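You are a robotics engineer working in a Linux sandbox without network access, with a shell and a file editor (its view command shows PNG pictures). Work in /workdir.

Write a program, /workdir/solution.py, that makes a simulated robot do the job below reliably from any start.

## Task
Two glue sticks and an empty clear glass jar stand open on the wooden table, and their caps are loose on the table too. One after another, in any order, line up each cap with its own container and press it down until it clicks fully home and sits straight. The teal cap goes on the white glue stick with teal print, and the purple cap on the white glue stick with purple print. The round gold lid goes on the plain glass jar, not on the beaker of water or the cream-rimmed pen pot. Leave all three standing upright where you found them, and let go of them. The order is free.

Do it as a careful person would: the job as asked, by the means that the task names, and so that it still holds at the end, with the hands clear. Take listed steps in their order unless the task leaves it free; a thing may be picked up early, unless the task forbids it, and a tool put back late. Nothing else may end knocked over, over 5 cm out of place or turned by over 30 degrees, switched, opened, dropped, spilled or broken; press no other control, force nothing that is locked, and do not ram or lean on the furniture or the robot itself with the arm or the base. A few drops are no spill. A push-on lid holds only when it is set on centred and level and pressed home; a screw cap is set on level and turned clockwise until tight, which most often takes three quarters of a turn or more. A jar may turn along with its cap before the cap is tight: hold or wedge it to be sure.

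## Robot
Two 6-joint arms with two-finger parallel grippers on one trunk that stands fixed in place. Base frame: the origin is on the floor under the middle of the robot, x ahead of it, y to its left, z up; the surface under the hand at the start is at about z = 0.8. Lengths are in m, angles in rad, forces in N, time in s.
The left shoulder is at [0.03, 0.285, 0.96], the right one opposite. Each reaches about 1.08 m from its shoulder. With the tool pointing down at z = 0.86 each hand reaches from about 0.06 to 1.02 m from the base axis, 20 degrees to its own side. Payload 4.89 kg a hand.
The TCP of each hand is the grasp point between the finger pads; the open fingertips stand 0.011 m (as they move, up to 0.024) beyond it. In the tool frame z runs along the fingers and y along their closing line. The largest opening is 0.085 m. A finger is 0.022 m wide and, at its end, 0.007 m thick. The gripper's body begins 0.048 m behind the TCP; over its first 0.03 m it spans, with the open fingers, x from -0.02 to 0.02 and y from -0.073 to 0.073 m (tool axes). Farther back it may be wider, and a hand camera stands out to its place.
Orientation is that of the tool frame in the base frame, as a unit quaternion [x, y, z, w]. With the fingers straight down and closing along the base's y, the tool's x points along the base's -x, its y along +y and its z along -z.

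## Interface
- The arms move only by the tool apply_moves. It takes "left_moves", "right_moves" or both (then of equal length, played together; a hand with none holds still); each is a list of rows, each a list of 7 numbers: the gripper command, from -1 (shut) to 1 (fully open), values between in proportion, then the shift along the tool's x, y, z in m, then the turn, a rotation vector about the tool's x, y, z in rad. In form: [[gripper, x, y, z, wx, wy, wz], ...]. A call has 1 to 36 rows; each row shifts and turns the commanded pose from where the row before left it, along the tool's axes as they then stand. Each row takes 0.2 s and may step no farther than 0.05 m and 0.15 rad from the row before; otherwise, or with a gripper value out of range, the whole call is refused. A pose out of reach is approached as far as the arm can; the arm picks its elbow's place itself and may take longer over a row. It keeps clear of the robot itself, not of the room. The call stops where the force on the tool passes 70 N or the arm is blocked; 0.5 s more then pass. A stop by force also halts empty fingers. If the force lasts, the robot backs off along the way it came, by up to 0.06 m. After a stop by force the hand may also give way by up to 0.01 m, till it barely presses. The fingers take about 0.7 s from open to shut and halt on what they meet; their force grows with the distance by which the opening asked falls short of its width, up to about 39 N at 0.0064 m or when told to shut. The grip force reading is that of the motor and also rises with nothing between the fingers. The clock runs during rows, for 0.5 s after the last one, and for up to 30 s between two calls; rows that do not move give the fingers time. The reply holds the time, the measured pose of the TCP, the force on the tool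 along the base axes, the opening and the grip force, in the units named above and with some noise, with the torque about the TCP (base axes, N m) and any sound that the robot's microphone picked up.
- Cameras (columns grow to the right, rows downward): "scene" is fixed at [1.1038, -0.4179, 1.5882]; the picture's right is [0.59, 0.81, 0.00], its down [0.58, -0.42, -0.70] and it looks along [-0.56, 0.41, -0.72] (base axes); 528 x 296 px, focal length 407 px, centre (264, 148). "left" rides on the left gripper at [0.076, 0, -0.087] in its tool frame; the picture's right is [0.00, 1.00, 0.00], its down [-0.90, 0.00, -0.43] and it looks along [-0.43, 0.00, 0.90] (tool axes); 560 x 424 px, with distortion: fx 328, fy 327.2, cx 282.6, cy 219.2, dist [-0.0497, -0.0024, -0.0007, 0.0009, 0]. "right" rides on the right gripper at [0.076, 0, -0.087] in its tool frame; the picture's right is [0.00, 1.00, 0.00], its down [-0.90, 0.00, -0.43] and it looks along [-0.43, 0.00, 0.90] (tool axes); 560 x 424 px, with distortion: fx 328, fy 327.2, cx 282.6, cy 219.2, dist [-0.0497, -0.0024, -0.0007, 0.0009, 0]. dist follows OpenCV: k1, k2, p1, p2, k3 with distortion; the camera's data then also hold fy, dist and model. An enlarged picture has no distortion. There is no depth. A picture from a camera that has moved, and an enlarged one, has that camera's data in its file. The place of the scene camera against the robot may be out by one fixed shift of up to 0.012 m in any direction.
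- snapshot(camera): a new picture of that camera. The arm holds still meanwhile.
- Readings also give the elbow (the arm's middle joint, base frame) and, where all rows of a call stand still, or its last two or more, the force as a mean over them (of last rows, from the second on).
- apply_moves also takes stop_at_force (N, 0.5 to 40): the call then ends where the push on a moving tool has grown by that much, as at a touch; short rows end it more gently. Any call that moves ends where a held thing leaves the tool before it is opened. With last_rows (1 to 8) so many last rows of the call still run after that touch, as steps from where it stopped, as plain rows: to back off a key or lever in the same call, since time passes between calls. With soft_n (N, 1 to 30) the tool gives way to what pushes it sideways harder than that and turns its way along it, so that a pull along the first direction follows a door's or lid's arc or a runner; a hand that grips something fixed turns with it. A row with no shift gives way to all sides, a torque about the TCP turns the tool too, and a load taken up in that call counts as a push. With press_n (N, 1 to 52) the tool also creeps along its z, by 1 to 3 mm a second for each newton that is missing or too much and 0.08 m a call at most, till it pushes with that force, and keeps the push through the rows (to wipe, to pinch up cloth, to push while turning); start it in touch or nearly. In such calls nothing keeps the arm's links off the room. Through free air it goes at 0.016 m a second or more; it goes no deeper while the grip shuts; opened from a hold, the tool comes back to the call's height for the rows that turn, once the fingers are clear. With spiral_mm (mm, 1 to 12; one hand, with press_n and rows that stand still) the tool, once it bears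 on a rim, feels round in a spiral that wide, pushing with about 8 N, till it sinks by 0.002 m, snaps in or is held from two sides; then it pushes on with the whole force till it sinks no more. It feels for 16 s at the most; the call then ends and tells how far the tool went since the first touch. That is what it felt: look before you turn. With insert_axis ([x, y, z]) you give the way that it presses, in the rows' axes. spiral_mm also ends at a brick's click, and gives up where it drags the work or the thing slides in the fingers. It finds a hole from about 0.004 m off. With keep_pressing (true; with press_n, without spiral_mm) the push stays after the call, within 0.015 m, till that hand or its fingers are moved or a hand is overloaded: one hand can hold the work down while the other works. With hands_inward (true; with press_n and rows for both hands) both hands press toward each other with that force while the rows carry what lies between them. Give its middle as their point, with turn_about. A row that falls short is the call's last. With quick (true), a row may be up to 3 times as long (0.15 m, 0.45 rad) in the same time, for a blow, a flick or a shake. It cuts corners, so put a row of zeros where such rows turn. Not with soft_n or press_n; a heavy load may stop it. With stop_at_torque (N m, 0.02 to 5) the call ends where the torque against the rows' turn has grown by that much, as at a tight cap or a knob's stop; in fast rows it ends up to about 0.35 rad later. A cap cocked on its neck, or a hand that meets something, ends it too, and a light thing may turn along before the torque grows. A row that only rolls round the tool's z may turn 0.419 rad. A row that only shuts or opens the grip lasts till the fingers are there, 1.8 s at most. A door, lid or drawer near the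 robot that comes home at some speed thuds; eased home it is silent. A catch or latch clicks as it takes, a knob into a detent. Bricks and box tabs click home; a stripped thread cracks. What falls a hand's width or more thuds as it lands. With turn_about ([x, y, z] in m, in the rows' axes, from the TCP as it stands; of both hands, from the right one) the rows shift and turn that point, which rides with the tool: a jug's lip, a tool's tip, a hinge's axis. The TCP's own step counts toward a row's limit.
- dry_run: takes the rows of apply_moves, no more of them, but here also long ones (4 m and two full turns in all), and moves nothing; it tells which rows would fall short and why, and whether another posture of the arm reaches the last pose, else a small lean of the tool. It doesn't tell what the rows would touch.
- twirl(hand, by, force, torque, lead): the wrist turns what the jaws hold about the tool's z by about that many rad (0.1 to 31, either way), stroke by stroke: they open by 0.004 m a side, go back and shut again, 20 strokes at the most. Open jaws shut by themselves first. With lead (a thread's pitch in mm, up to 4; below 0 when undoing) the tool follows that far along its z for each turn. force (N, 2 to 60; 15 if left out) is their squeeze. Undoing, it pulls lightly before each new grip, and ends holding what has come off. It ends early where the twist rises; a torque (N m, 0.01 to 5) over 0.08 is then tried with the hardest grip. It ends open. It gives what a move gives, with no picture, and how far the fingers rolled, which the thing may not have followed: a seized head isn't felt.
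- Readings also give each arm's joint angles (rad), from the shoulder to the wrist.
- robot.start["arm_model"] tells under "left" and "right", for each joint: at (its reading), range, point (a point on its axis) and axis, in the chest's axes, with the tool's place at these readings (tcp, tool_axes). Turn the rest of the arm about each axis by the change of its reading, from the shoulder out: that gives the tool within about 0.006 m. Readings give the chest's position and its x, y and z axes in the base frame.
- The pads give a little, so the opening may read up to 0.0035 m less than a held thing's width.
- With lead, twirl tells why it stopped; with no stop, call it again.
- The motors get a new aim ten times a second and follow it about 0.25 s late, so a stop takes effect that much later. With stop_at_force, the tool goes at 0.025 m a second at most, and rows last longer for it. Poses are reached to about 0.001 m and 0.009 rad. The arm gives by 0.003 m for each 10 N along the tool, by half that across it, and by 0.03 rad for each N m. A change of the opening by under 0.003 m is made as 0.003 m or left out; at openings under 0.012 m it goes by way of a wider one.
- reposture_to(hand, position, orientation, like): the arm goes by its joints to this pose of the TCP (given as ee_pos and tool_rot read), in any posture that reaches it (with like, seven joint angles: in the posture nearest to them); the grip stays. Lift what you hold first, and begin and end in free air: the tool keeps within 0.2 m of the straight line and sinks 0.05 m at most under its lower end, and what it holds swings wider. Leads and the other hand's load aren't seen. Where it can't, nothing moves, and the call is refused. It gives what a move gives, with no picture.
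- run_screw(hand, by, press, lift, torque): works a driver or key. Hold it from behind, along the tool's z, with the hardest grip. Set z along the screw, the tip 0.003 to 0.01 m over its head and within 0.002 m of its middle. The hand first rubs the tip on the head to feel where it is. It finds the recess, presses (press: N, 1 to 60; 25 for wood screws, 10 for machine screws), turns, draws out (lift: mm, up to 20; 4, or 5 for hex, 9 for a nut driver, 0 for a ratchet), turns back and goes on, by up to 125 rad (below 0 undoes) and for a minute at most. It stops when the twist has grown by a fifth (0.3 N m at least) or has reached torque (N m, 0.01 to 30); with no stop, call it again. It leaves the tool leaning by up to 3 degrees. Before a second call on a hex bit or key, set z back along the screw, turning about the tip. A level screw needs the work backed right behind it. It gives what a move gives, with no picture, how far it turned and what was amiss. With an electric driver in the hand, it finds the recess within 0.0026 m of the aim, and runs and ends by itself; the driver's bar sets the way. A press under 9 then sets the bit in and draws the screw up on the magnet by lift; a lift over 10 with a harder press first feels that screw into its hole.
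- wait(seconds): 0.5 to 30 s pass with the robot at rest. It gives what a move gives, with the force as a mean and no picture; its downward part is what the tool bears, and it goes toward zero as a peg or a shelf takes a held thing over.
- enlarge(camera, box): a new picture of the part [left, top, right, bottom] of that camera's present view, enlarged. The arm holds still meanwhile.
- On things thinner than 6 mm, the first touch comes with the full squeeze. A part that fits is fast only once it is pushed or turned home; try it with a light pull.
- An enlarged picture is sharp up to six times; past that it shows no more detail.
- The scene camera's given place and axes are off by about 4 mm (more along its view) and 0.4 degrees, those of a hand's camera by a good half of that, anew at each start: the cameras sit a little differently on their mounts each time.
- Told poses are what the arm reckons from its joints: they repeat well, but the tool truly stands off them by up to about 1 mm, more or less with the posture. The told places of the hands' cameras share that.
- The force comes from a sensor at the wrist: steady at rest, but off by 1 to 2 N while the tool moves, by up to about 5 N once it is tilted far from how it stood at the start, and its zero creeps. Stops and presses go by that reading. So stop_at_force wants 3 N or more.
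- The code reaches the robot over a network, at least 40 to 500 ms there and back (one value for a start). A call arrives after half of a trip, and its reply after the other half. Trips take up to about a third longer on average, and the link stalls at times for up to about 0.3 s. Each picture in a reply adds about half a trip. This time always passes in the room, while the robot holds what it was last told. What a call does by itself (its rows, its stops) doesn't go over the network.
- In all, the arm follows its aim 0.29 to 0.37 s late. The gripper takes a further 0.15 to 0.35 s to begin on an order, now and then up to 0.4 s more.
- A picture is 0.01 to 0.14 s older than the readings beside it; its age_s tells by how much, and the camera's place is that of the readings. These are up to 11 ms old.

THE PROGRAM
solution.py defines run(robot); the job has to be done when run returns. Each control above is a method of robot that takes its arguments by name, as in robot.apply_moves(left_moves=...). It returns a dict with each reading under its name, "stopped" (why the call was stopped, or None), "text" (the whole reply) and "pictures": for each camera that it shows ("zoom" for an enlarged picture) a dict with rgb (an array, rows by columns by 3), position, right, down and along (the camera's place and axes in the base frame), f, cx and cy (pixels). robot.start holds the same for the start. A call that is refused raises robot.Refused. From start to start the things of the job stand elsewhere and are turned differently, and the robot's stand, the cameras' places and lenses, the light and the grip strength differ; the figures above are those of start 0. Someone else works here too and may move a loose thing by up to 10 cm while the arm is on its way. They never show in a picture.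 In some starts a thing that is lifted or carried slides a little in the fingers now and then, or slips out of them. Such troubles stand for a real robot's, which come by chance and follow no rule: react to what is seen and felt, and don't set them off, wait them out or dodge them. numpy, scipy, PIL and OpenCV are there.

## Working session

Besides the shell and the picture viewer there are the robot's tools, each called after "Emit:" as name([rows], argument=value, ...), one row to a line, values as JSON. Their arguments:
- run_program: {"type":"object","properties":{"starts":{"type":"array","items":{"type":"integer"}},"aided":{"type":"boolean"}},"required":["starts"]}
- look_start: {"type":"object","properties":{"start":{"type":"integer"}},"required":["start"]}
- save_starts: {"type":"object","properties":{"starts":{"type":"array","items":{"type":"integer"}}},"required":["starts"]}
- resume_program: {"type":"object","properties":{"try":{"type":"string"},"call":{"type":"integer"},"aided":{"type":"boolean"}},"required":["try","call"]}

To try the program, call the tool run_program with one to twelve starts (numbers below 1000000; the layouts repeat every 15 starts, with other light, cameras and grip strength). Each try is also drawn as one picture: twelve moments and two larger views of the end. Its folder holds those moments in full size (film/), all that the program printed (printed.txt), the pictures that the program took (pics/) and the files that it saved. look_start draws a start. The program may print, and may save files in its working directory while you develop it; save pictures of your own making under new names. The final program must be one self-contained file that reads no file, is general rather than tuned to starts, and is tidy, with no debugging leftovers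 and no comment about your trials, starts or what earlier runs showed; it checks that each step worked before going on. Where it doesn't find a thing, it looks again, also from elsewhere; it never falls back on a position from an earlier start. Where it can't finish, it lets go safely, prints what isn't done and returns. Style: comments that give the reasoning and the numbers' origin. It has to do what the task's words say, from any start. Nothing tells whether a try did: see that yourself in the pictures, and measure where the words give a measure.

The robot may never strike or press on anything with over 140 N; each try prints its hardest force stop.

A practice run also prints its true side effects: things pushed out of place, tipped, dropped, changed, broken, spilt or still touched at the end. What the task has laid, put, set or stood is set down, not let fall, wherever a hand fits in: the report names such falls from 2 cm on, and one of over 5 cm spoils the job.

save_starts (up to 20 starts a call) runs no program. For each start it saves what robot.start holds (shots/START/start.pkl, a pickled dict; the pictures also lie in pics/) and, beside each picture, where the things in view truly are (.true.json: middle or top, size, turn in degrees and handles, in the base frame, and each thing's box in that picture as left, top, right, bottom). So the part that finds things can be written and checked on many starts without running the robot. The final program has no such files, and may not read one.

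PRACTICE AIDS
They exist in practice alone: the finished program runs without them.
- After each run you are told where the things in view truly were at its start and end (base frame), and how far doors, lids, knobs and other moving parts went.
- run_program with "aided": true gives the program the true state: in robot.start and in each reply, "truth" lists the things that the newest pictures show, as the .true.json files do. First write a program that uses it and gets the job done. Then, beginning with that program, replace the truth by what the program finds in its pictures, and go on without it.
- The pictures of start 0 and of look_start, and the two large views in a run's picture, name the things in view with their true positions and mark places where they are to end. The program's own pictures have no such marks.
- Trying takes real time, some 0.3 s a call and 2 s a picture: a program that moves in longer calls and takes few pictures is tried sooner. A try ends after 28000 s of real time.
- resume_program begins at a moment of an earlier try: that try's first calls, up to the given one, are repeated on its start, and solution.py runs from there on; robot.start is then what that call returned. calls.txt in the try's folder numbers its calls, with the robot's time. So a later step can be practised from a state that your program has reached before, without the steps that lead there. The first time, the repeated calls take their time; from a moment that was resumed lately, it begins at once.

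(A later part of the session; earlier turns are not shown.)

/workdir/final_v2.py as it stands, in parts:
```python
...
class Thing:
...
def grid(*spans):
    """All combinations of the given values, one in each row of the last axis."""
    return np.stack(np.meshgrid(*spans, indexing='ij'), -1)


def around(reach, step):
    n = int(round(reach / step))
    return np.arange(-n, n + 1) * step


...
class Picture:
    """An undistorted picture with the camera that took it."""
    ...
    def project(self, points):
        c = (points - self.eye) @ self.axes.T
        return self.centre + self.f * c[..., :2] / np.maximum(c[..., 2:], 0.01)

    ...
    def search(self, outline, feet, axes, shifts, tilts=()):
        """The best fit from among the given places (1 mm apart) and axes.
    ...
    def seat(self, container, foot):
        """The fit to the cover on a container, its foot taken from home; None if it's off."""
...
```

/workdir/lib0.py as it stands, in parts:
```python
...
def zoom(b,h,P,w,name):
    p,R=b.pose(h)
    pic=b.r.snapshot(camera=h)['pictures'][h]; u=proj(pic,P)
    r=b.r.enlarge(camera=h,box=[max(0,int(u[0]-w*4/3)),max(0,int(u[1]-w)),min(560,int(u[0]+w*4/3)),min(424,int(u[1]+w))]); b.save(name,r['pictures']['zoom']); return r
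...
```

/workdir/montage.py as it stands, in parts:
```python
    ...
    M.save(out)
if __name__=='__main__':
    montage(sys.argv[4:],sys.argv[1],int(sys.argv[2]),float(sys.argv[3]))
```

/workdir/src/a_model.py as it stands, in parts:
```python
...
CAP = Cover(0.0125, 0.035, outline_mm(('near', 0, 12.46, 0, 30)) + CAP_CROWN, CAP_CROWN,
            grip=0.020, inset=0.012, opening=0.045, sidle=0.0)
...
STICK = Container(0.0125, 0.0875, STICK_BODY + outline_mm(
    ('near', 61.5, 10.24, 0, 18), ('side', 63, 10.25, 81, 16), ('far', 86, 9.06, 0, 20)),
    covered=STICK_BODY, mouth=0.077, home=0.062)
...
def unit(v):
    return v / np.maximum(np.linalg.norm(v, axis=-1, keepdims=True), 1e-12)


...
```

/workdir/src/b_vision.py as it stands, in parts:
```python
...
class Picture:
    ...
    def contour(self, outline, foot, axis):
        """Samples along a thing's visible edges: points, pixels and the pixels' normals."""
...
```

Emit:
run_program(starts=[101,102,103,104,105,106,107,108,109,110,111,112], aided=false)

```text
start 101: the program ran to its end; ended at 359 s after 199 calls; force stops 0; side effects: none; picture: runs/024_start101/film.png
truly, at the start (base frame, m): glue stick middle [0.76, -0.152, 0.844], turned -107.0 degrees; glue stick middle [0.562, -0.061, 0.844], turned -81.0 degrees; button jar middle [0.743, -0.057, 0.852], turned 36.0 degrees; glue stick cap middle [0.502, -0.177, 0.817], turned -135.0 degrees; filling cup middle [0.513, -0.562, 0.847], turned 45.0 degrees; wooden clapper middle [0.644, -0.523, 0.821], turned -42.0 degrees; silicone iron rest middle [0.764, -0.445, 0.803], turned -45.0 degrees; glue stick cap middle [0.622, -0.056, 0.817], turned -135.0 degrees; water sprayer middle [0.63, -0.666, 0.897], turned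 -115.0 degrees
truly, at the end (base frame, m): glue stick middle [0.761, -0.152, 0.844], turned -107.0 degrees; glue stick middle [0.563, -0.062, 0.844], turned -81.0 degrees; button jar middle [0.743, -0.057, 0.852], turned 36.0 degrees; glue stick cap middle [0.563, -0.062, 0.88], turned -128.0 degrees; lid middle [0.743, -0.057, 0.907], turned -152.0 degrees; glue stick cap middle [0.761, -0.152, 0.88], turned -103.0 degrees
truly, parts that move: spray button slides from 0 (shut) to 5 (open) mm: -0 at the start, -0 to -0 on the way, -0 at the end; steam dial turns from 0 (shut) to 120 (open) degrees: 0 at the start, 0 to 0 on the way, 0 at the end; filler flap turns from 0 (shut) to 125 (open) degrees: 0 at the start, 0 to 0 on the way, 0 at the end; heat dial turns from 0 (shut) to 270 (open) degrees: 0 at the start, 0 to 0 on the way, 0 at the end; grey power button slides from 0 (shut) to 2 (open) mm: -0 at the start, -0 to -0 on the way, -0 at the end
The jar is shut.
The teal glue stick is shut.
The purple glue stick is shut.

start 102: the program ran to its end; ended at 373 s after 189 calls; force stops 0; side effects: none; picture: runs/024_start102/film.png
truly, at the start (base frame, m): glue stick middle [0.767, 0.023, 0.844], turned 81.0 degrees; glue stick middle [0.885, -0.115, 0.844], turned -27.0 degrees; button jar middle [0.801, 0.095, 0.852], turned -48.0 degrees; glue stick cap middle [0.608, -0.141, 0.817], turned -135.0 degrees; glue stick cap middle [0.728, -0.021, 0.817], turned -135.0 degrees; filling cup middle [0.619, -0.527, 0.847], turned 45.0 degrees
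truly, at the end (base frame, m): glue stick middle [0.767, 0.023, 0.844], turned 81.0 degrees; glue stick middle [0.885, -0.115, 0.844], turned -27.0 degrees; button jar middle [0.801, 0.095, 0.852], turned -48.0 degrees; glue stick cap middle [0.885, -0.115, 0.88], turned -141.0 degrees; glue stick cap middle [0.767, 0.023, 0.88], turned -102.0 degrees; spray button middle [1.126, -0.136, 0.943], slid to -0.0 (shut 0.0, open 0.005); filler flap middle [1.116, -0.143, 0.914], turned to 0.0 degrees (shut 0.0, open 125.0); lid middle [0.801, 0.095, 0.907], turned -172.0 degrees; steam dial middle [1.143, -0.126, 0.945], turned to 0.0 degrees (shut 0.0, open 120.0); heat dial middle [1.192, -0.094, 0.885], turned to 0.0 degrees (shut 0.0, open 270.0); silicone iron rest middle [0.87, -0.41, 0.803], turned -45.0 degrees; iron middle [1.18, -0.102, 0.88], turned -147.0 degrees; grey power button middle [1.252, -0.058, 0.931], slid to -0.0 (shut 0.0, open 0.002); wool pressing mat middle [1.205, -0.139, 0.81], turned -135.0 degrees; cream muslin middle [1.219, -0.143, 0.817], its own corners [[1.242, 0.034, 0.817], [1.046, -0.171, 0.817], [1.198, -0.315, 0.817], [1.389, -0.117, 0.817]], 100% lying open; towel middle [1.215, -0.143, 0.802], its own corners [[1.299, 0.254, 0.802], [0.822, -0.227, 0.802], [1.129, -0.541, 0.802], [1.609, -0.057, 0.802]], 100% lying open
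truly, parts that move: trigger turns from 0 (shut) to 17 (open) degrees: -0 at the start, -0 to -0 on the way, -0 at the end; spray button slides from 0 (shut) to 5 (open) mm: -0 at the start, -0 to -0 on the way, -0 at the end; steam dial turns from 0 (shut) to 120 (open) degrees: 0 at the start, 0 to 0 on the way, 0 at the end; filler flap turns from 0 (shut) to 125 (open) degrees: 0 at the start, 0 to 0 on the way, 0 at the end; heat dial turns from 0 (shut) to 270 (open) degrees: 0 at the start, 0 to 0 on the way, 0 at the end; grey power button slides from 0 (shut) to 2 (open) mm: -0 at the start, -0 to -0 on the way, -0 at the end
The jar is shut.
The teal glue stick is shut.
The purple glue stick is shut.

start 103: the program ran to its end; ended at 375 s after 189 calls; force stops 0; side effects: none; picture: runs/024_start103/film.png
truly, at the start (base frame, m): glue stick middle [0.682, -0.068, 0.844], turned 162.0 degrees; glue stick middle [0.397, -0.399, 0.844], turned -160.0 degrees; button jar middle [0.68, -0.194, 0.852], turned -112.0 degrees; glue stick cap middle [0.502, -0.177, 0.817], turned -135.0 degrees; glue stick cap middle [0.622, -0.056, 0.817], turned -135.0 degrees; filling cup middle [0.513, -0.562, 0.847], turned 45.0 degrees; wooden clapper middle [0.644, -0.523, 0.821], turned -42.0 degrees; silicone iron rest middle [0.764, -0.445, 0.803], turned -45.0 degrees; water sprayer middle [0.63, -0.666, 0.897], turned -115.0 degrees; lid middle [0.891, 0.127, 0.813], turned -135.0 degrees
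truly, at the end (base frame, m): glue stick middle [0.683, -0.068, 0.844], turned 162.0 degrees; glue stick middle [0.397, -0.399, 0.844], turned -160.0 degrees; button jar middle [0.68, -0.194, 0.852], turned -112.0 degrees; glue stick cap middle [0.397, -0.399, 0.88], turned -160.0 degrees; filling cup middle [0.513, -0.562, 0.847], turned 45.0 degrees; wooden clapper middle [0.644, -0.523, 0.821], turned -42.0 degrees; lid middle [0.68, -0.194, 0.907], turned -162.0 degrees
truly, parts that move: spray button slides from 0 (shut) to 5 (open) mm: -0 at the start, -0 to -0 on the way, -0 at the end; steam dial turns from 0 (shut) to 120 (open) degrees: 0 at the start, 0 to 0 on the way, 0 at the end; filler flap turns from 0 (shut) to 125 (open) degrees: 0 at the start, 0 to 0 on the way, 0 at the end; heat dial turns from 0 (shut) to 270 (open) degrees: 0 at the start, 0 to 0 on the way, 0 at the end; grey power button slides from 0 (shut) to 2 (open) mm: -0 at the start, -0 to -0 on the way, -0 at the end
The jar is shut.
The teal glue stick is shut.
The purple glue stick is shut.

start 104: the program ran to its end; ended at 417 s after 235 calls; force stops 0; side effects: none; picture: runs/024_start104/film.png
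truly, at the start (base frame, m): glue stick middle [0.541, 0.016, 0.844], turned -31.0 degrees; glue stick middle [0.482, -0.349, 0.844], turned 90.0 degrees; button jar middle [0.675, -0.087, 0.852], turned -127.0 degrees; filling cup middle [0.477, -0.527, 0.847], turned 45.0 degrees; glue stick cap middle [0.587, -0.021, 0.817], turned -135.0 degrees; wooden clapper middle [0.608, -0.488, 0.821], turned -42.0 degrees; trigger middle [0.603, -0.613, 0.95], turned to -0.0 degrees (shut 0.0, open 17.0); glue stick cap middle [0.467, -0.141, 0.817], turned -135.0 degrees; silicone iron rest middle [0.728, -0.41, 0.803], turned -45.0 degrees; water sprayer middle [0.595, -0.631, 0.897], turned -115.0 degrees; lid middle [0.856, 0.163, 0.813], turned -135.0 degrees
truly, at the end (base frame, m): glue stick middle [0.542, 0.016, 0.844], turned -31.0 degrees; glue stick middle [0.481, -0.349, 0.844], turned 90.0 degrees; button jar middle [0.675, -0.087, 0.852], turned -127.0 degrees; glue stick cap middle [0.481, -0.349, 0.88], turned -160.0 degrees; filling cup middle [0.477, -0.527, 0.847], turned 45.0 degrees; wooden clapper middle [0.608, -0.488, 0.821], turned -42.0 degrees; trigger middle [0.603, -0.613, 0.95], turned to -0.0 degrees (shut 0.0, open 17.0); water sprayer middle [0.595, -0.631, 0.897], turned -115.0 degrees; silicone iron rest middle [0.728, -0.41, 0.803], turned -45.0 degrees; lid middle [0.675, -0.087, 0.907], turned -155.0 degrees; glue stick cap middle [0.542, 0.016, 0.88], turned -102.0 degrees
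truly, parts that move: trigger turns from 0 (shut) to 17 (open) degrees: -0 at the start, -0 to -0 on the way, -0 at the end; spray button slides from 0 (shut) to 5 (open) mm: -0 at the start, -0 to -0 on the way, -0 at the end; steam dial turns from 0 (shut) to 120 (open) degrees: 0 at the start, 0 to 0 on the way, 0 at the end; filler flap turns from 0 (shut) to 125 (open) degrees: 0 at the start, 0 to 0 on the way, 0 at the end; heat dial turns from 0 (shut) to 270 (open) degrees: 0 at the start, 0 to 0 on the way, 0 at the end; grey power button slides from 0 (shut) to 2 (open) mm: -0 at the start, -0 to -0 on the way, -0 at the end
The jar is shut.
Setback: the teal cap is not home.
The teal glue stick is shut.
The purple glue stick is shut.

start 105: the program ran to its end; ended at 389 s after 192 calls; force stops 0; side effects: none; picture: runs/024_start105/film.png
truly, at the start (base frame, m): glue stick middle [0.872, -0.08, 0.844], turned 48.0 degrees; glue stick middle [0.477, -0.325, 0.844], turned 10.0 degrees; button jar middle [0.719, -0.016, 0.852], turned 70.0 degrees; trigger middle [0.638, -0.648, 0.95], turned to -0.0 degrees (shut 0.0, open 17.0); filling cup middle [0.513, -0.562, 0.847], turned 45.0 degrees; glue stick cap middle [0.622, -0.056, 0.817], turned -135.0 degrees; wooden clapper middle [0.644, -0.523, 0.821], turned -42.0 degrees; glue stick cap middle [0.502, -0.177, 0.817], turned -135.0 degrees; water sprayer middle [0.63, -0.666, 0.897], turned -115.0 degrees; silicone iron rest middle [0.764, -0.445, 0.803], turned -45.0 degrees
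truly, at the end (base frame, m): glue stick middle [0.872, -0.08, 0.844], turned 48.0 degrees; glue stick middle [0.477, -0.325, 0.844], turned 10.0 degrees; button jar middle [0.719, -0.016, 0.852], turned 70.0 degrees; glue stick cap middle [0.477, -0.325, 0.88], turned -151.0 degrees; filling cup middle [0.513, -0.562, 0.847], turned 45.0 degrees; wooden clapper middle [0.644, -0.523, 0.821], turned -42.0 degrees; trigger middle [0.638, -0.648, 0.95], turned to -0.0 degrees (shut 0.0, open 17.0); silicone iron rest middle [0.764, -0.445, 0.803], turned -45.0 degrees; water sprayer middle [0.63, -0.666, 0.897], turned -115.0 degrees; lid middle [0.719, -0.016, 0.907], turned -153.0 degrees
truly, parts that move: trigger turns from 0 (shut) to 17 (open) degrees: -0 at the start, -0 to -0 on the way, -0 at the end; spray button slides from 0 (shut) to 5 (open) mm: -0 at the start, -0 to -0 on the way, -0 at the end; steam dial turns from 0 (shut) to 120 (open) degrees: 0 at the start, 0 to 0 on the way, 0 at the end; filler flap turns from 0 (shut) to 125 (open) degrees: 0 at the start, 0 to 0 on the way, 0 at the end; heat dial turns from 0 (shut) to 270 (open) degrees: 0 at the start, 0 to 0 on the way, 0 at the end; grey power button slides from 0 (shut) to 2 (open) mm: -0 at the start, -0 to -0 on the way, -0 at the end
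The jar is shut.
The teal glue stick is shut.
The purple glue stick is shut.

start 106: the program ran to its end; ended at 332 s after 190 calls; force stops 0; side effects: none; picture: runs/024_start106/film.png
truly, at the start (base frame, m): glue stick middle [0.705, -0.211, 0.844], turned -5.0 degrees; glue stick middle [0.571, -0.338, 0.844], turned 162.0 degrees; button jar middle [0.756, 0.121, 0.852], turned -67.0 degrees; trigger middle [0.709, -0.578, 0.95], turned to -0.0 degrees (shut 0.0, open 17.0); filling cup middle [0.583, -0.491, 0.847], turned 45.0 degrees; water sprayer middle [0.701, -0.596, 0.897], turned -115.0 degrees; wooden clapper middle [0.714, -0.453, 0.821], turned -42.0 degrees; silicone iron rest middle [0.834, -0.375, 0.803], turned -45.0 degrees; glue stick cap middle [0.573, -0.106, 0.817], turned -135.0 degrees; glue stick cap middle [0.693, 0.014, 0.817], turned -135.0 degrees
truly, at the end (base frame, m): glue stick middle [0.705, -0.211, 0.844], turned -5.0 degrees; glue stick middle [0.572, -0.338, 0.844], turned 162.0 degrees; button jar middle [0.756, 0.121, 0.852], turned -67.0 degrees; glue stick cap middle [0.572, -0.338, 0.88], turned -157.0 degrees; filling cup middle [0.583, -0.491, 0.847], turned 45.0 degrees; glue stick cap middle [0.705, -0.211, 0.88], turned -166.0 degrees; trigger middle [0.709, -0.578, 0.95], turned to -0.0 degrees (shut 0.0, open 17.0); wooden clapper middle [0.714, -0.453, 0.821], turned -42.0 degrees; water sprayer middle [0.701, -0.596, 0.897], turned -115.0 degrees; silicone iron rest middle [0.834, -0.375, 0.803], turned -45.0 degrees
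truly, parts that move: trigger turns from 0 (shut) to 17 (open) degrees: -0 at the start, -0 to -0 on the way, -0 at the end; spray button slides from 0 (shut) to 5 (open) mm: -0 at the start, -0 to -0 on the way, -0 at the end; steam dial turns from 0 (shut) to 120 (open) degrees: 0 at the start, 0 to 0 on the way, 0 at the end; filler flap turns from 0 (shut) to 125 (open) degrees: 0 at the start, 0 to 0 on the way, 0 at the end; grey power button slides from 0 (shut) to 2 (open) mm: -0 at the start, -0 to -0 on the way, -0 at the end; heat dial turns from 0 (shut) to 270 (open) degrees: 0 at the start, 0 to 0 on the way, 0 at the end
The jar is shut.
The teal glue stick is shut.
The purple glue stick is shut.

start 107: the program ran to its end; ended at 352 s after 200 calls; force stops 0; side effects: none; picture: runs/024_start107/film.png
truly, at the start (base frame, m): glue stick middle [0.646, -0.074, 0.844], turned 129.0 degrees; glue stick middle [0.605, -0.15, 0.844], turned 28.0 degrees; button jar middle [0.777, 0.046, 0.852], turned -177.0 degrees; glue stick cap middle [0.537, -0.141, 0.817], turned -135.0 degrees; glue stick cap middle [0.658, -0.021, 0.817], turned -135.0 degrees; filling cup middle [0.548, -0.527, 0.847], turned 45.0 degrees; trigger middle [0.674, -0.613, 0.95], turned to -0.0 degrees (shut 0.0, open 17.0); wooden clapper middle [0.679, -0.488, 0.821], turned -42.0 degrees
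truly, at the end (base frame, m): glue stick middle [0.646, -0.074, 0.844], turned 129.0 degrees; glue stick middle [0.605, -0.15, 0.844], turned 28.0 degrees; button jar middle [0.777, 0.046, 0.852], turned -177.0 degrees; glue stick cap middle [0.605, -0.15, 0.88], turned -139.0 degrees; glue stick cap middle [0.646, -0.074, 0.88], turned -21.0 degrees; lid middle [0.777, 0.046, 0.907], turned -151.0 degrees; silicone iron rest middle [0.799, -0.41, 0.803], turned -45.0 degrees
truly, parts that move: trigger turns from 0 (shut) to 17 (open) degrees: -0 at the start, -0 to -0 on the way, -0 at the end; spray button slides from 0 (shut) to 5 (open) mm: -0 at the start, -0 to -0 on the way, -0 at the end; filler flap turns from 0 (shut) to 125 (open) degrees: 0 at the start, 0 to 0 on the way, 0 at the end; steam dial turns from 0 (shut) to 120 (open) degrees: 0 at the start, 0 to 0 on the way, 0 at the end; heat dial turns from 0 (shut) to 270 (open) degrees: 0 at the start, 0 to 0 on the way, 0 at the end
The jar is shut.
The teal glue stick is shut.
The purple glue stick is shut.

start 108: the program ran to its end; ended at 315 s after 182 calls; force stops 0; side effects: none; picture: runs/024_start108/film.png
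truly, at the start (base frame, m): glue stick middle [0.865, 0.021, 0.844], turned 144.0 degrees; glue stick middle [0.612, -0.218, 0.844], turned 107.0 degrees; button jar middle [0.744, 0.153, 0.852], turned -6.0 degrees; glue stick cap middle [0.537, -0.071, 0.817], turned -135.0 degrees; glue stick cap middle [0.658, 0.049, 0.817], turned -135.0 degrees; filling cup middle [0.548, -0.456, 0.847], turned 45.0 degrees; wooden clapper middle [0.679, -0.417, 0.821], turned -42.0 degrees; silicone iron rest middle [0.799, -0.339, 0.803], turned -45.0 degrees; trigger middle [0.674, -0.542, 0.95], turned to -0.0 degrees (shut 0.0, open 17.0); lid middle [0.926, 0.233, 0.813], turned -135.0 degrees
truly, at the end (base frame, m): glue stick middle [0.865, 0.02, 0.844], turned 144.0 degrees; glue stick middle [0.613, -0.218, 0.844], turned 107.0 degrees; button jar middle [0.744, 0.153, 0.852], turned -5.0 degrees; glue stick cap middle [0.613, -0.218, 0.88], turned -152.0 degrees; wooden clapper middle [0.679, -0.417, 0.821], turned -42.0 degrees; filling cup middle [0.548, -0.456, 0.847], turned 45.0 degrees; trigger middle [0.674, -0.542, 0.95], turned to -0.0 degrees (shut 0.0, open 17.0); silicone iron rest middle [0.799, -0.339, 0.803], turned -45.0 degrees; water sprayer middle [0.665, -0.56, 0.897], turned -115.0 degrees; glue stick cap middle [0.865, 0.02, 0.88], turned -144.0 degrees; lid middle [0.744, 0.153, 0.907], turned -144.0 degrees
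truly, parts that move: trigger turns from 0 (shut) to 17 (open) degrees: -0 at the start, -0 to -0 on the way, -0 at the end; spray button slides from 0 (shut) to 5 (open) mm: -0 at the start, -0 to -0 on the way, -0 at the end; steam dial turns from 0 (shut) to 120 (open) degrees: 0 at the start, 0 to 0 on the way, 0 at the end; filler flap turns from 0 (shut) to 125 (open) degrees: 0 at the start, 0 to 0 on the way, 0 at the end; heat dial turns from 0 (shut) to 270 (open) degrees: 0 at the start, 0 to 0 on the way, 0 at the end
The jar is shut.
The teal glue stick is shut.
The purple glue stick is shut.

start 109: the program ran to its end; ended at 381 s after 195 calls; force stops 0; side effects: none; picture: runs/024_start109/film.png
truly, at the start (base frame, m): glue stick middle [0.651, -0.101, 0.844], turned 100.0 degrees; glue stick middle [0.574, -0.295, 0.844], turned -92.0 degrees; button jar middle [0.749, 0.083, 0.852], turned -123.0 degrees; filling cup middle [0.548, -0.527, 0.847], turned 45.0 degrees; trigger middle [0.674, -0.613, 0.95], turned to -0.0 degrees (shut 0.0, open 17.0); glue stick cap middle [0.537, -0.141, 0.817], turned -135.0 degrees; wooden clapper middle [0.679, -0.488, 0.821], turned -42.0 degrees; glue stick cap middle [0.658, -0.021, 0.817], turned -135.0 degrees; water sprayer middle [0.665, -0.631, 0.897], turned -115.0 degrees; silicone iron rest middle [0.799, -0.41, 0.803], turned -45.0 degrees
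truly, at the end (base frame, m): glue stick middle [0.651, -0.101, 0.844], turned 100.0 degrees; glue stick middle [0.574, -0.295, 0.844], turned -92.0 degrees; button jar middle [0.749, 0.083, 0.852], turned -123.0 degrees; glue stick cap middle [0.574, -0.295, 0.88], turned -151.0 degrees; glue stick cap middle [0.651, -0.101, 0.88], turned -154.0 degrees; filling cup middle [0.548, -0.527, 0.847], turned 45.0 degrees; wooden clapper middle [0.679, -0.488, 0.821], turned -42.0 degrees; silicone iron rest middle [0.799, -0.41, 0.803], turned -45.0 degrees
truly, parts that move: trigger turns from 0 (shut) to 17 (open) degrees: -0 at the start, -0 to -0 on the way, -0 at the end; spray button slides from 0 (shut) to 5 (open) mm: -0 at the start, -0 to -0 on the way, -0 at the end; filler flap turns from 0 (shut) to 125 (open) degrees: 0 at the start, 0 to 0 on the way, 0 at the end; steam dial turns from 0 (shut) to 120 (open) degrees: 0 at the start, 0 to 0 on the way, 0 at the end; heat dial turns from 0 (shut) to 270 (open) degrees: 0 at the start, 0 to 0 on the way, 0 at the end
The jar is shut.
The teal glue stick is shut.
The purple glue stick is shut.

start 110: the program ran to its end; ended at 365 s after 186 calls; force stops 0; side effects: none; picture: runs/024_start110/film.png
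truly, at the start (base frame, m): glue stick middle [0.531, -0.095, 0.844], turned 83.0 degrees; glue stick middle [0.629, -0.171, 0.844], turned -112.0 degrees; button jar middle [0.768, -0.065, 0.852], turned -42.0 degrees; glue stick cap middle [0.502, -0.177, 0.817], turned -135.0 degrees; glue stick cap middle [0.622, -0.056, 0.817], turned -135.0 degrees; filling cup middle [0.513, -0.562, 0.847], turned 45.0 degrees; wooden clapper middle [0.644, -0.523, 0.821], turned -42.0 degrees
truly, at the end (base frame, m): glue stick middle [0.531, -0.095, 0.844], turned 83.0 degrees; glue stick middle [0.629, -0.171, 0.844], turned -112.0 degrees; button jar middle [0.768, -0.065, 0.852], turned -42.0 degrees; glue stick cap middle [0.629, -0.171, 0.88], turned -140.0 degrees; glue stick cap middle [0.531, -0.095, 0.88], turned -133.0 degrees; lid middle [0.768, -0.065, 0.907], turned -151.0 degrees; silicone iron rest middle [0.764, -0.445, 0.803], turned -45.0 degrees; wooden clapper middle [0.644, -0.523, 0.821], turned -42.0 degrees; filler flap middle [1.01, -0.178, 0.914], turned to 0.0 degrees (shut 0.0, open 125.0); spray button middle [1.02, -0.172, 0.943], slid to -0.0 (shut 0.0, open 0.005); filling cup middle [0.513, -0.562, 0.847], turned 45.0 degrees; steam dial middle [1.036, -0.161, 0.945], turned to 0.0 degrees (shut 0.0, open 120.0)
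truly, parts that move: trigger turns from 0 (shut) to 17 (open) degrees: -0 at the start, -0 to -0 on the way, -0 at the end; spray button slides from 0 (shut) to 5 (open) mm: -0 at the start, -0 to -0 on the way, -0 at the end; steam dial turns from 0 (shut) to 120 (open) degrees: 0 at the start, 0 to 0 on the way, 0 at the end; filler flap turns from 0 (shut) to 125 (open) degrees: 0 at the start, 0 to 0 on the way, 0 at the end; heat dial turns from 0 (shut) to 270 (open) degrees: 0 at the start, 0 to 0 on the way, 0 at the end; grey power button slides from 0 (shut) to 2 (open) mm: -0 at the start, -0 to -0 on the way, -0 at the end
The jar is shut.
The teal glue stick is shut.
The purple glue stick is shut.

start 111: the program ran to its end; ended at 385 s after 196 calls; force stops 0; side effects: none; picture: runs/024_start111/film.png
truly, at the start (base frame, m): glue stick middle [0.875, -0.025, 0.844], turned -169.0 degrees; glue stick middle [0.602, -0.252, 0.844], turned 167.0 degrees; button jar middle [0.827, 0.115, 0.852], turned 101.0 degrees; trigger middle [0.709, -0.578, 0.95], turned to -0.0 degrees (shut 0.0, open 17.0); wooden clapper middle [0.714, -0.453, 0.821], turned -42.0 degrees; filling cup middle [0.583, -0.491, 0.847], turned 45.0 degrees; glue stick cap middle [0.573, -0.106, 0.817], turned -135.0 degrees; silicone iron rest middle [0.834, -0.375, 0.803], turned -45.0 degrees; water sprayer middle [0.701, -0.596, 0.897], turned -115.0 degrees; glue stick cap middle [0.693, 0.014, 0.817], turned -135.0 degrees
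truly, at the end (base frame, m): glue stick middle [0.875, -0.025, 0.844], turned -169.0 degrees; glue stick middle [0.603, -0.252, 0.844], turned 167.0 degrees; button jar middle [0.827, 0.115, 0.852], turned 101.0 degrees; glue stick cap middle [0.603, -0.252, 0.88], turned -150.0 degrees; filling cup middle [0.583, -0.491, 0.847], turned 45.0 degrees; wooden clapper middle [0.714, -0.453, 0.821], turned -42.0 degrees; silicone iron rest middle [0.834, -0.375, 0.803], turned -45.0 degrees; water sprayer middle [0.701, -0.596, 0.897], turned -115.0 degrees; glue stick cap middle [0.875, -0.025, 0.88], turned -144.0 degrees
truly, parts that move: trigger turns from 0 (shut) to 17 (open) degrees: -0 at the start, -0 to -0 on the way, -0 at the end; filler flap turns from 0 (shut) to 125 (open) degrees: 0 at the start, 0 to 0 on the way, 0 at the end; spray button slides from 0 (shut) to 5 (open) mm: -0 at the start, -0 to -0 on the way, -0 at the end; steam dial turns from 0 (shut) to 120 (open) degrees: 0 at the start, 0 to 0 on the way, 0 at the end; heat dial turns from 0 (shut) to 270 (open) degrees: 0 at the start, 0 to 0 on the way, 0 at the end
The jar is shut.
The teal glue stick is shut.
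The purple glue stick is shut.

start 112: the program ran to its end; ended at 355 s after 183 calls; force stops 0; side effects: none; picture: runs/024_start112/film.png
truly, at the start (base frame, m): glue stick middle [0.936, -0.041, 0.844], turned 132.0 degrees; glue stick middle [0.604, -0.349, 0.844], turned 131.0 degrees; button jar middle [0.857, 0.058, 0.852], turned -59.0 degrees; glue stick cap middle [0.573, -0.177, 0.817], turned -135.0 degrees; glue stick cap middle [0.693, -0.056, 0.817], turned -135.0 degrees; wooden clapper middle [0.714, -0.523, 0.821], turned -42.0 degrees; filling cup middle [0.583, -0.562, 0.847], turned 45.0 degrees; silicone iron rest middle [0.834, -0.445, 0.803], turned -45.0 degrees
truly, at the end (base frame, m): glue stick middle [0.936, -0.041, 0.844], turned 132.0 degrees; glue stick middle [0.604, -0.349, 0.844], turned 131.0 degrees; button jar middle [0.857, 0.058, 0.852], turned -59.0 degrees; glue stick cap middle [0.604, -0.349, 0.88], turned -153.0 degrees; filling cup middle [0.583, -0.562, 0.847], turned 45.0 degrees; wooden clapper middle [0.714, -0.523, 0.821], turned -42.0 degrees; silicone iron rest middle [0.834, -0.445, 0.803], turned -45.0 degrees
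truly, parts that move: spray button slides from 0 (shut) to 5 (open) mm: -0 at the start, -0 to -0 on the way, -0 at the end; filler flap turns from 0 (shut) to 125 (open) degrees: 0 at the start, 0 to 0 on the way, 0 at the end; steam dial turns from 0 (shut) to 120 (open) degrees: 0 at the start, 0 to 0 on the way, 0 at the end; heat dial turns from 0 (shut) to 270 (open) degrees: 0 at the start, 0 to 0 on the way, 0 at the end
The jar is shut.
The teal glue stick is shut.
The purple glue stick is shut.
```

```bash
cd /workdir && cat > ver.py <<'EOF'
import sys,glob,json,cv2,numpy as np,importlib.util
sp=importlib.util.spec_from_file_location('S','/workdir/final_v2.py'); S=importlib.util.module_from_spec(sp); sys.modules['S']=S; sp.loader.exec_module(S)
def load(j):
    d=json.load(open(j)); d['rgb']=cv2.imread(j[:-4]+'png')[...,::-1].copy(); return d
def last(run,xy,n=1):
    out=[]
    for j in sorted(glob.glob(run+'/pics/*zoom.json'))[::-1]:
        d=load(j); p=S.Picture(d); px=p.project(np.array([*xy,0.86]))
        if np.linalg.norm(px-[280,212])<70: out.append((j,d,p))
        if len(out)==n: break
    return out
if __name__=='__main__':
    R='runs/024_start%d'
    items=[('runs/023_start100',(0.836,0.093),S.JAR),(R%106,(0.756,0.121),S.JAR),(R%109,(0.749,0.083),S.JAR),(R%111,(0.827,0.115),S.JAR),(R%112,(0.857,0.058),S.JAR),
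      (R%107,(0.777,0.046),S.JAR),(R%103,(0.683,-0.068),S.STICK),(R%105,(0.872,-0.08),S.STICK),(R%112,(0.936,-0.041),S.STICK),(R%107,(0.646,-0.074),S.STICK)]
    tiles=[]
    for run,xy,kind in items:
        t=S.Thing('c',kind,'gold' if kind is S.JAR else 'teal'); t.cover=S.Thing('v',S.LID if kind is S.JAR else S.CAP,t.tint)
        for j,d,p in last(run,xy,2):
            feet=np.array([*xy,.8])+S.grid(S.around(.008,.001),S.around(.008,.001),[0])
            f=p.search(kind.covered,feet,[S.UP],.004*np.eye(3)); s=p.seat(t,f.foot)
            print(run[-3:],j[-13:-10],t.tint,'foot z %.1f'%(f.foot[2]*1000-800),'seat mm',s and (s.foot*1000).round(1),'tilt',s and (s.axis[:2]*1000).round(),'q %.2f'%(s.quality if s else 0))
        im=d['rgb'][:,100:460,::-1].copy(); cv2.putText(im,run[-3:],(5,25),0,.9,(0,0,255),2); tiles.append(cv2.resize(im,None,fx=.8,fy=.8,interpolation=cv2.INTER_AREA))
    cv2.imwrite('ver.png',np.vstack([np.hstack(tiles[:5]),np.hstack(tiles[5:])]))
EOF
python3 ver.py
```

```text
100 102 gold foot z 0.0 seat mm [ 0.5  0.1 -1.8] tilt [ 0. -4.] q 0.59
100 099 gold foot z -1.7 seat mm [ 0.2 -0.2 -0.4] tilt [1. 6.] q 0.58
106 107 gold foot z 4.8 seat mm [-1.3  0.5 -6.4] tilt [ 8. -8.] q 0.53
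106 103 gold foot z -2.9 seat mm [-0.6  0.   2.1] tilt [ 0. -6.] q 0.57
109 111 gold foot z 1.7 seat mm [ 0.6  0.1 -0.8] tilt [ 3. -0.] q 0.52
109 106 gold foot z 0.9 seat mm [ 0.4  0.1 -1.3] tilt [ 1. -4.] q 0.56
111 111 gold foot z 3.0 seat mm [ 1.1 -0.1 -2.5] tilt [-21.   2.] q 0.54
111 107 gold foot z -0.5 seat mm [ 0.2  0.2 -1.7] tilt [-6. -9.] q 0.52
112 113 gold foot z -1.8 seat mm [ 0.1 -0.  -0.6] tilt [-2.  2.] q 0.58
112 108 gold foot z -2.1 seat mm [-0.2  0.1  0.1] tilt [-1. -4.] q 0.59
107 108 gold foot z 3.6 seat mm [-0.   0.1 -0.7] tilt [ 2. -9.] q 0.49
107 104 gold foot z 0.5 seat mm [ 0.4  0.1 -1.4] tilt [-1. -5.] q 0.56
103 170 teal foot z 3.4 seat mm [ 0.4  0.4 -0.2] tilt [0. 0.] q 0.53
103 167 teal foot z 3.8 seat mm [-0.3  0.   0.6] tilt [0. 0.] q 0.57
105 168 teal foot z 1.6 seat mm [ 0.1  0.4 -0.5] tilt [0. 0.] q 0.54
105 165 teal foot z 1.5 seat mm [ 1.4 -0.5 -2.2] tilt [0. 0.] q 0.59
112 169 teal foot z -0.3 seat mm [ 0.4  1.1 -1.8] tilt [0. 0.] q 0.58
112 166 teal foot z -0.9 seat mm [ 3.1 -0.9 -3.8] tilt [0. 0.] q 0.58
107 174 teal foot z 4.6 seat mm [ 0.2  0.  -0.6] tilt [0. 0.] q 0.55
107 171 teal foot z 3.2 seat mm [ 0.4  0.6 -0.6] tilt [0. 0.] q 0.51
```

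View /workdir/ver.png

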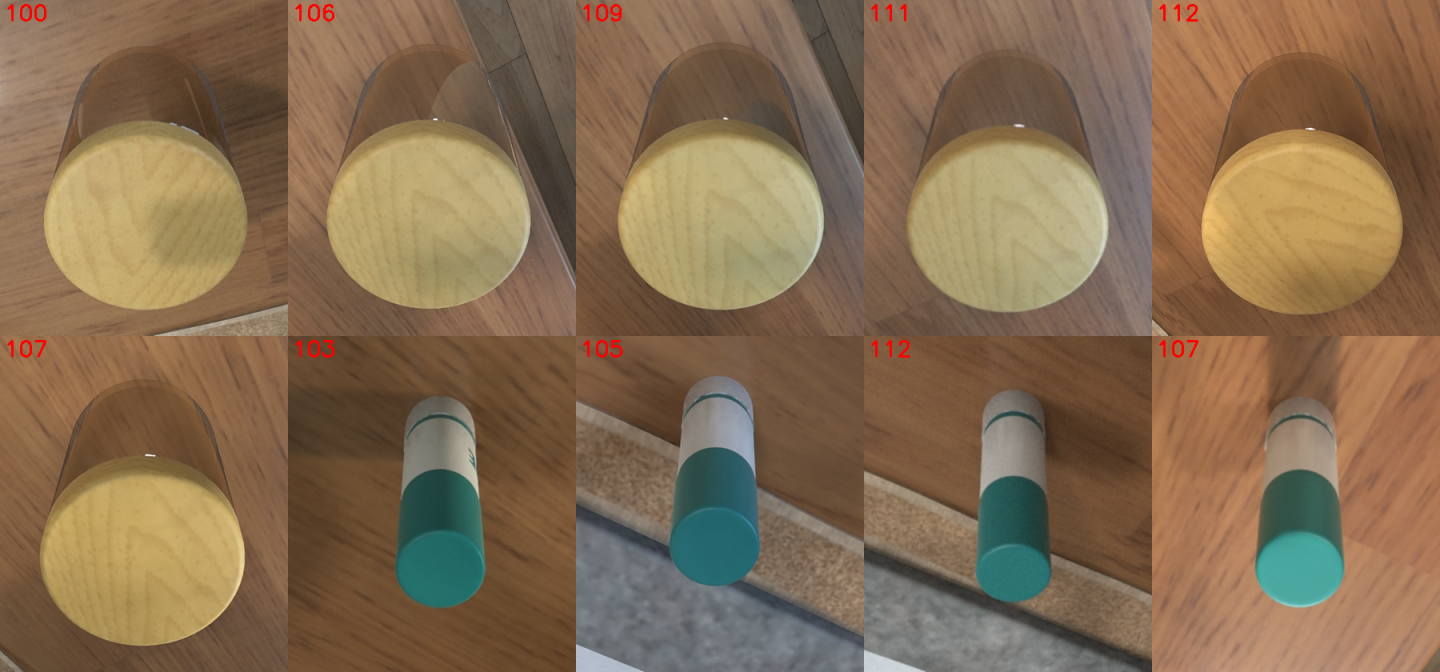

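```bash
cd /workdir && cat > ver104.py <<'EOF'
from ver import *
run='runs/024_start104'; xy=(0.542,0.016)
t=S.Thing('c',S.STICK,'teal'); t.cover=S.Thing('v',S.CAP,'teal'); tiles=[]
for j,d,p in last(run,xy,20)[::-1]:
    feet=np.array([*xy,.8])+S.grid(S.around(.012,.001),S.around(.012,.001),[0])
    f=p.search(S.STICK.covered,feet,[S.UP],.004*np.eye(3)); s=p.seat(t,f.foot)
    print(j[-13:-10],'foot',(f.foot*1000).round(1),'q %.2f'%f.quality,'seat mm',s and (s.foot*1000).round(1),'tilt',s and (s.axis[:2]*1000).round(),'q %.2f'%(s.quality if s else 0))
    im=d['rgb'][:,160:400,::-1].copy()
    for o,ft,ax,c in [(S.STICK.covered,f.foot,S.UP,(0,0,255))]+([(S.CAP.crown,f.foot+S.UP*S.STICK.home+s.foot,s.axis,(0,255,255))] if s else []):
        for q in p.contour(o,ft,ax)[1]: cv2.circle(im,(int((q[0]-160)*16),int(q[1]*16)),12,c,-1,cv2.LINE_AA,4)
    cv2.putText(im,j[-13:-10],(5,25),0,.9,(0,0,255),2); tiles.append(im)
cv2.imwrite('ver.png',np.hstack(tiles[-6:]))
EOF
python3 ver104.py; awk '{printf "%s:%s:%s ", $1,$2,substr($4,1,1)}' runs/024_start104/calls.txt | cut -c900-2400
```

```text
033 foot [540.8  15.2 795. ] q 0.55 seat mm None tilt None q 0.00
046 foot [540.8  15.  795. ] q 0.54 seat mm None tilt None q 0.00
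110 foot [547.   16.3 796.1] q 0.53 seat mm None tilt None q 0.00
113 foot [542.   23.4 795.3] q 0.42 seat mm None tilt None q 0.00
133 foot [544.6  19.9 794. ] q 0.47 seat mm [-0.   0.7 31.1] tilt [5. 5.] q 0.45
141 foot [544.8  19.7 793.7] q 0.48 seat mm [-0.2  0.3 30.5] tilt [5. 4.] q 0.45
151 foot [544.5  19.8 794.2] q 0.47 seat mm [0.  0.5 0.4] tilt [0. 0.] q 0.50
167 foot [547.3  16.3 796. ] q 0.58 seat mm [ 0.6  0.1 -0.7] tilt [0. 0.] q 0.57
169 foot [542.   23.1 795.7] q 0.50 seat mm [ 0.3  1.9 -2.3] tilt [0. 0.] q 0.54
175 foot [541.   14.9 794.8] q 0.58 seat mm [ 0.1 -0.2  0.2] tilt [0. 0.] q 0.52
177 foot [542.9  17.4 795.1] q 0.58 seat mm [ 0.1 -0.1  0.4] tilt [0. 0.] q 0.57
181 foot [541.3  16.7 795. ] q 0.59 seat mm [-0.   0.   0.3] tilt [0. 0.] q 0.57
208 foot [541.5  14.6 794.9] q 0.57 seat mm [ 0.1 -0.2  0.1] tilt [0. 0.] q 0.53
210 foot [543.2  16.8 795. ] q 0.58 seat mm [ 0.1 -0.1  0.2] tilt [0. 0.] q 0.57
214 foot [547.6  15.9 796. ] q 0.57 seat mm [ 0.7  0.1 -0.9] tilt [0. 0.] q 0.57
:e 89:164.5:a 90:165.9:a 91:166.0:e 92:169.9:a 93:170.0:e 94:173.8:a 95:173.9:e 96:175.7:a 97:179.5:a 98:184.7:a 99:184.7:e 100:187.9:a 101:189.5:a 102:189.6:e 103:192.1:a 104:194.2:a 105:194.3:e 106:197.6:a 107:198.9:a 108:199.0:e 109:199.2:e 110:200.8:a 111:204.0:a 112:205.9:a 113:207.3:a 114:208.6:a 115:208.7:e 116:208.9:e 117:210.4:a 118:217.2:a 119:218.7:a 120:221.1:a 121:222.6:a 122:224.0:a 123:225.3:a 124:225.4:e 125:228.8:a 126:230.2:a 127:231.5:a 128:232.9:a 129:234.2:a 130:235.6:a 131:236.9:a 132:238.3:a 133:239.6:a 134:241.6:a 135:242.9:a 136:244.9:a 137:247.9:a 138:247.9:e 139:251.7:a 140:251.8:e 141:256.1:a 142:260.7:a 143:260.8:e 144:263.1:a 145:263.2:e 146:266.9:a 147:267.0:e 148:269.8:a 149:272.7:a 150:272.8:e 151:276.2:a 152:277.6:a 153:278.9:a 154:280.2:a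 155:281.6:a 156:282.9:a 157:284.3:a 158:285.7:a 159:287.0:a 160:288.4:a 161:289.7:a 162:291.1:a 163:292.4:a 164:293.8:a 165:295.1:a 166:296.5:a 167:297.8:a 168:299.2:a 169:300.5:a 170:301.9:a 171:303.8:a 172:305.2:a 173:306.9:a 174:309.9:a 175:310.0:e 176:313.8:a 177:313.8:e 178:317.8:a 179:321.7:a 180:321.8:e 181:325.0:a 182:325.1:e 183:328.8:a 184:328.9:e 185:332.0:a 186:332.1:e 187:335.9:a 188:336.0:e 189:337.9:a 190:340.8:a 191:345.9:a 192:346.0:e 193:349.3:a 194:351.7:a 195:351.8:e 196:354.3:a 197:357.3:a 198:357.4:e 199:360.6:a 200:361.9:a 201:362.0:e 202:362.2:e 203:363.8:a 204:366.9:a 205:368.8:a 206:370.2:a 207:371.5:a 208:371.6:e 209:371.9:e 210:373.4:a 211:380.2:a 212:381.6:a 213:383.9:a 214:385.5
```

View /workdir/ver.png

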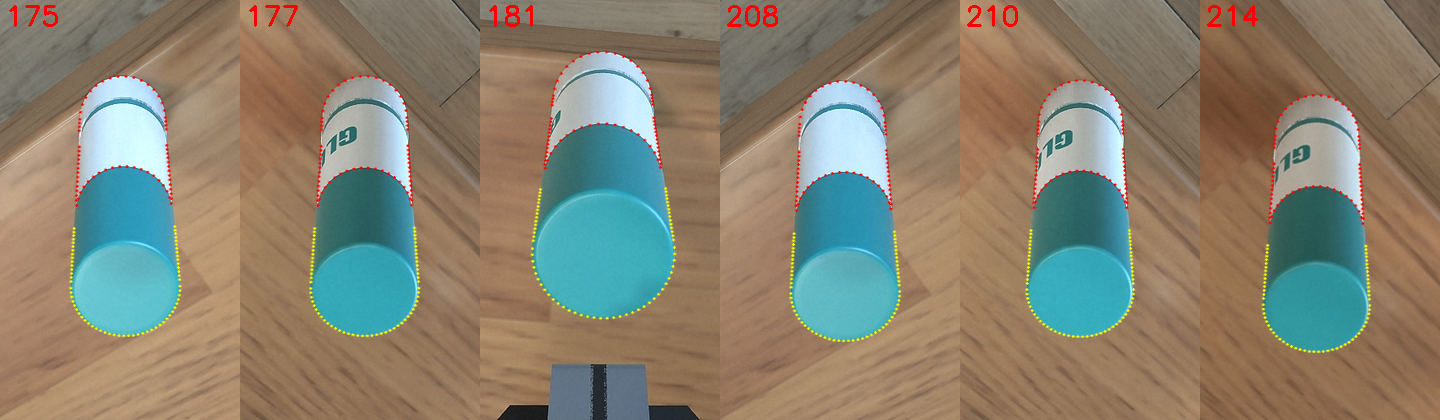

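```bash
cd /workdir && python3 - <<'EOF'
import re,glob,numpy as np
rows=[]
for d in sorted(glob.glob('runs/022*')+glob.glob('runs/021*')):
    last=None
    for l in open(d+'/log.txt'):
        m=re.search(r'sight \w+ (.*) \d+ ',l)
        if m: last=m[1]
        m=re.search(r'seat(\d) (\d+) (-?[\d.]+) \[(.*?)\] \[(.*?)\]',l)
        if m: rows.append((d[5:],last,int(m[1]),float(m[3]),np.array(m[4].split(),float),np.array(m[5].split(),float)))
for k in ('jar','stick'):
    R=[r for r in rows if k in r[1] and r[0].startswith('022')]
    lat=np.array([np.hypot(*r[4][:2]) for r in R]); z=np.array([r[4][2] for r in R]); t=np.array([np.hypot(*r[5]) for r in R])
    print(k,len(R),'lat',np.sort(lat)[-6:].round(1),'z',np.sort(z)[:4],np.sort(z)[-6:],'tilt',np.sort(t)[-5:].round(), 'q',np.sort([r[3] for r in R])[:4])
print('staged:')
for r in rows:
    if r[0].startswith('021') and (np.hypot(*r[4][:2])>1.5 or r[4][2]>4 or np.hypot(*r[5])>30): print(r)
EOF
grep -h -B2 -A1 'HEARD snap' runs/022_start15/log.txt | cut -c1-150; for d in runs/022*; do grep -c 'HEARD snap' $d/log.txt; done | tr '\n' ' '
```

```text
jar 49 lat [0.7 0.7 0.8 0.8 0.9 0.9] z [-7.99 -2.92 -2.41 -2.31] [0.65 0.75 0.96 1.66 2.89 6.23] tilt [15. 16. 16. 24. 72.] q [0.19 0.45 0.45 0.45]
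stick 78 lat [1.5 1.5 1.9 1.9 1.9 1.9] z [-3.6  -3.08 -2.79 -2.7 ] [2.28 2.41 2.42 2.68 2.95 3.11] tilt [0. 0. 0. 0. 0.] q [0.44 0.49 0.49 0.49]
staged:
('021_start11', 'jar', 1, 0.44, array([2.42, 3.01, 3.54]), array([ -75., -116.]))
('021_start11', 'jar', 1, 0.52, array([1.8 , 4.22, 8.73]), array([ -75., -132.]))
('021_start11', 'jar', 1, 0.53, array([2.73, 3.95, 5.11]), array([ -67., -138.]))
('021_start11', 'jar', 1, 0.48, array([2.59, 4.49, 4.65]), array([ -78., -130.]))
('021_start11', 'teal glue stick', 1, 0.6, array([ 1.48, -0.6 , -2.42]), array([0., 0.]))
('021_start11', 'teal glue stick', 1, 0.6, array([ 1.42, -0.52, -2.31]), array([0., 0.]))
('021_start11', 'teal glue stick', 1, 0.6, array([ 1.54, -0.58, -2.53]), array([0., 0.]))
('021_start20', 'jar', 1, 0.47, array([3.84, 4.34, 4.68]), array([-130., -158.]))
('021_start20', 'jar', 1, 0.48, array([3.96, 5.2 , 5.31]), array([-124., -178.]))
('021_start20', 'jar', 1, 0.29, array([0.79, 3.06, 8.69]), array([-70., -66.]))
('021_start20', 'jar', 2, 0.48, array([3.86, 5.07, 4.68]), array([-134., -173.]))
('021_start20', 'jar', 1, 0.43, array([3.63, 5.13, 4.45]), array([-128., -160.]))
[142]     press [-0.06 -0.15  1.95] [-1.6  0.5  2.4]
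[143]     press [-0.   -0.22  1.75] [-1.8  0.8  7.3]
[144]   HEARD snap
[144]     press [-0.47  0.02  0.75] [-1.6 -0.6  9.1]
--
[245]     press [-0.01 -0.02  0.38] [ 0.8  0.5 16.6]
[246]     press [0.04 0.09 0.17] [ 0.2  0.7 22.1]
[248]   HEARD snap
[248]     press [ 0.18  0.6  -1.02] [-0.2  0.4 24.1]
--
[339]     press [ 0.64 -0.07  0.05] [-0.2  1.3 15.8]
[340]     press [ 0.84 -0.07 -0.15] [-0.6  1.4 19.9]
[342]   HEARD snap
[342]     press [ 0.34  0.64 -0.95] [-0.1  2.3 25.1]
3 3 3 3 3 3 3 3 3 3 3 3 
```

```bash
cd /workdir && cat > ver2.py <<'EOF'
from ver import *
tiles=[]
for run,n,xy in [('runs/024_start104','167',(0.542,0.016)),('runs/024_start104','169',(0.542,0.016)),('runs/024_start112','166',(0.936,-0.041))]:
    t=S.Thing('c',S.STICK,'teal'); t.cover=S.Thing('v',S.CAP,'teal')
    d=load(f'{run}/pics/{n}_zoom.json'); p=S.Picture(d)
    feet=np.array([*xy,.8])+S.grid(S.around(.012,.001),S.around(.012,.001),[0])
    f=p.search(S.STICK.covered,feet,[S.UP],.004*np.eye(3)); s=p.seat(t,f.foot)
    print(n,(s.foot*1000).round(1),'ray',S.unit(f.foot+S.UP*.08-p.eye).round(2))
    im=cv2.resize(d['rgb'][40:380,190:370,::-1],None,fx=2,fy=2,interpolation=cv2.INTER_CUBIC)
    for o,ft,ax,c in [(S.STICK.covered,f.foot,S.UP,(0,0,255)),(S.CAP.crown,f.foot+S.UP*S.STICK.home+s.foot,s.axis,(0,255,255))]:
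        for q in p.contour(o,ft,ax)[1]: cv2.circle(im,(int(((q[0]-190)*2+.5)*16),int(((q[1]-40)*2+.5)*16)),14,c,-1,cv2.LINE_AA,4)
    cv2.putText(im,n,(5,25),0,.9,(0,0,255),2); tiles.append(im)
cv2.imwrite('ver.png',np.hstack(tiles))
EOF
python3 ver2.py
```

```text
167 [ 0.6  0.1 -0.7] ray [ 0.5   0.02 -0.87]
169 [ 0.3  1.9 -2.3] ray [ 0.07  0.5  -0.86]
166 [ 3.1 -0.9 -3.8] ray [ 0.6  -0.18 -0.78]
```

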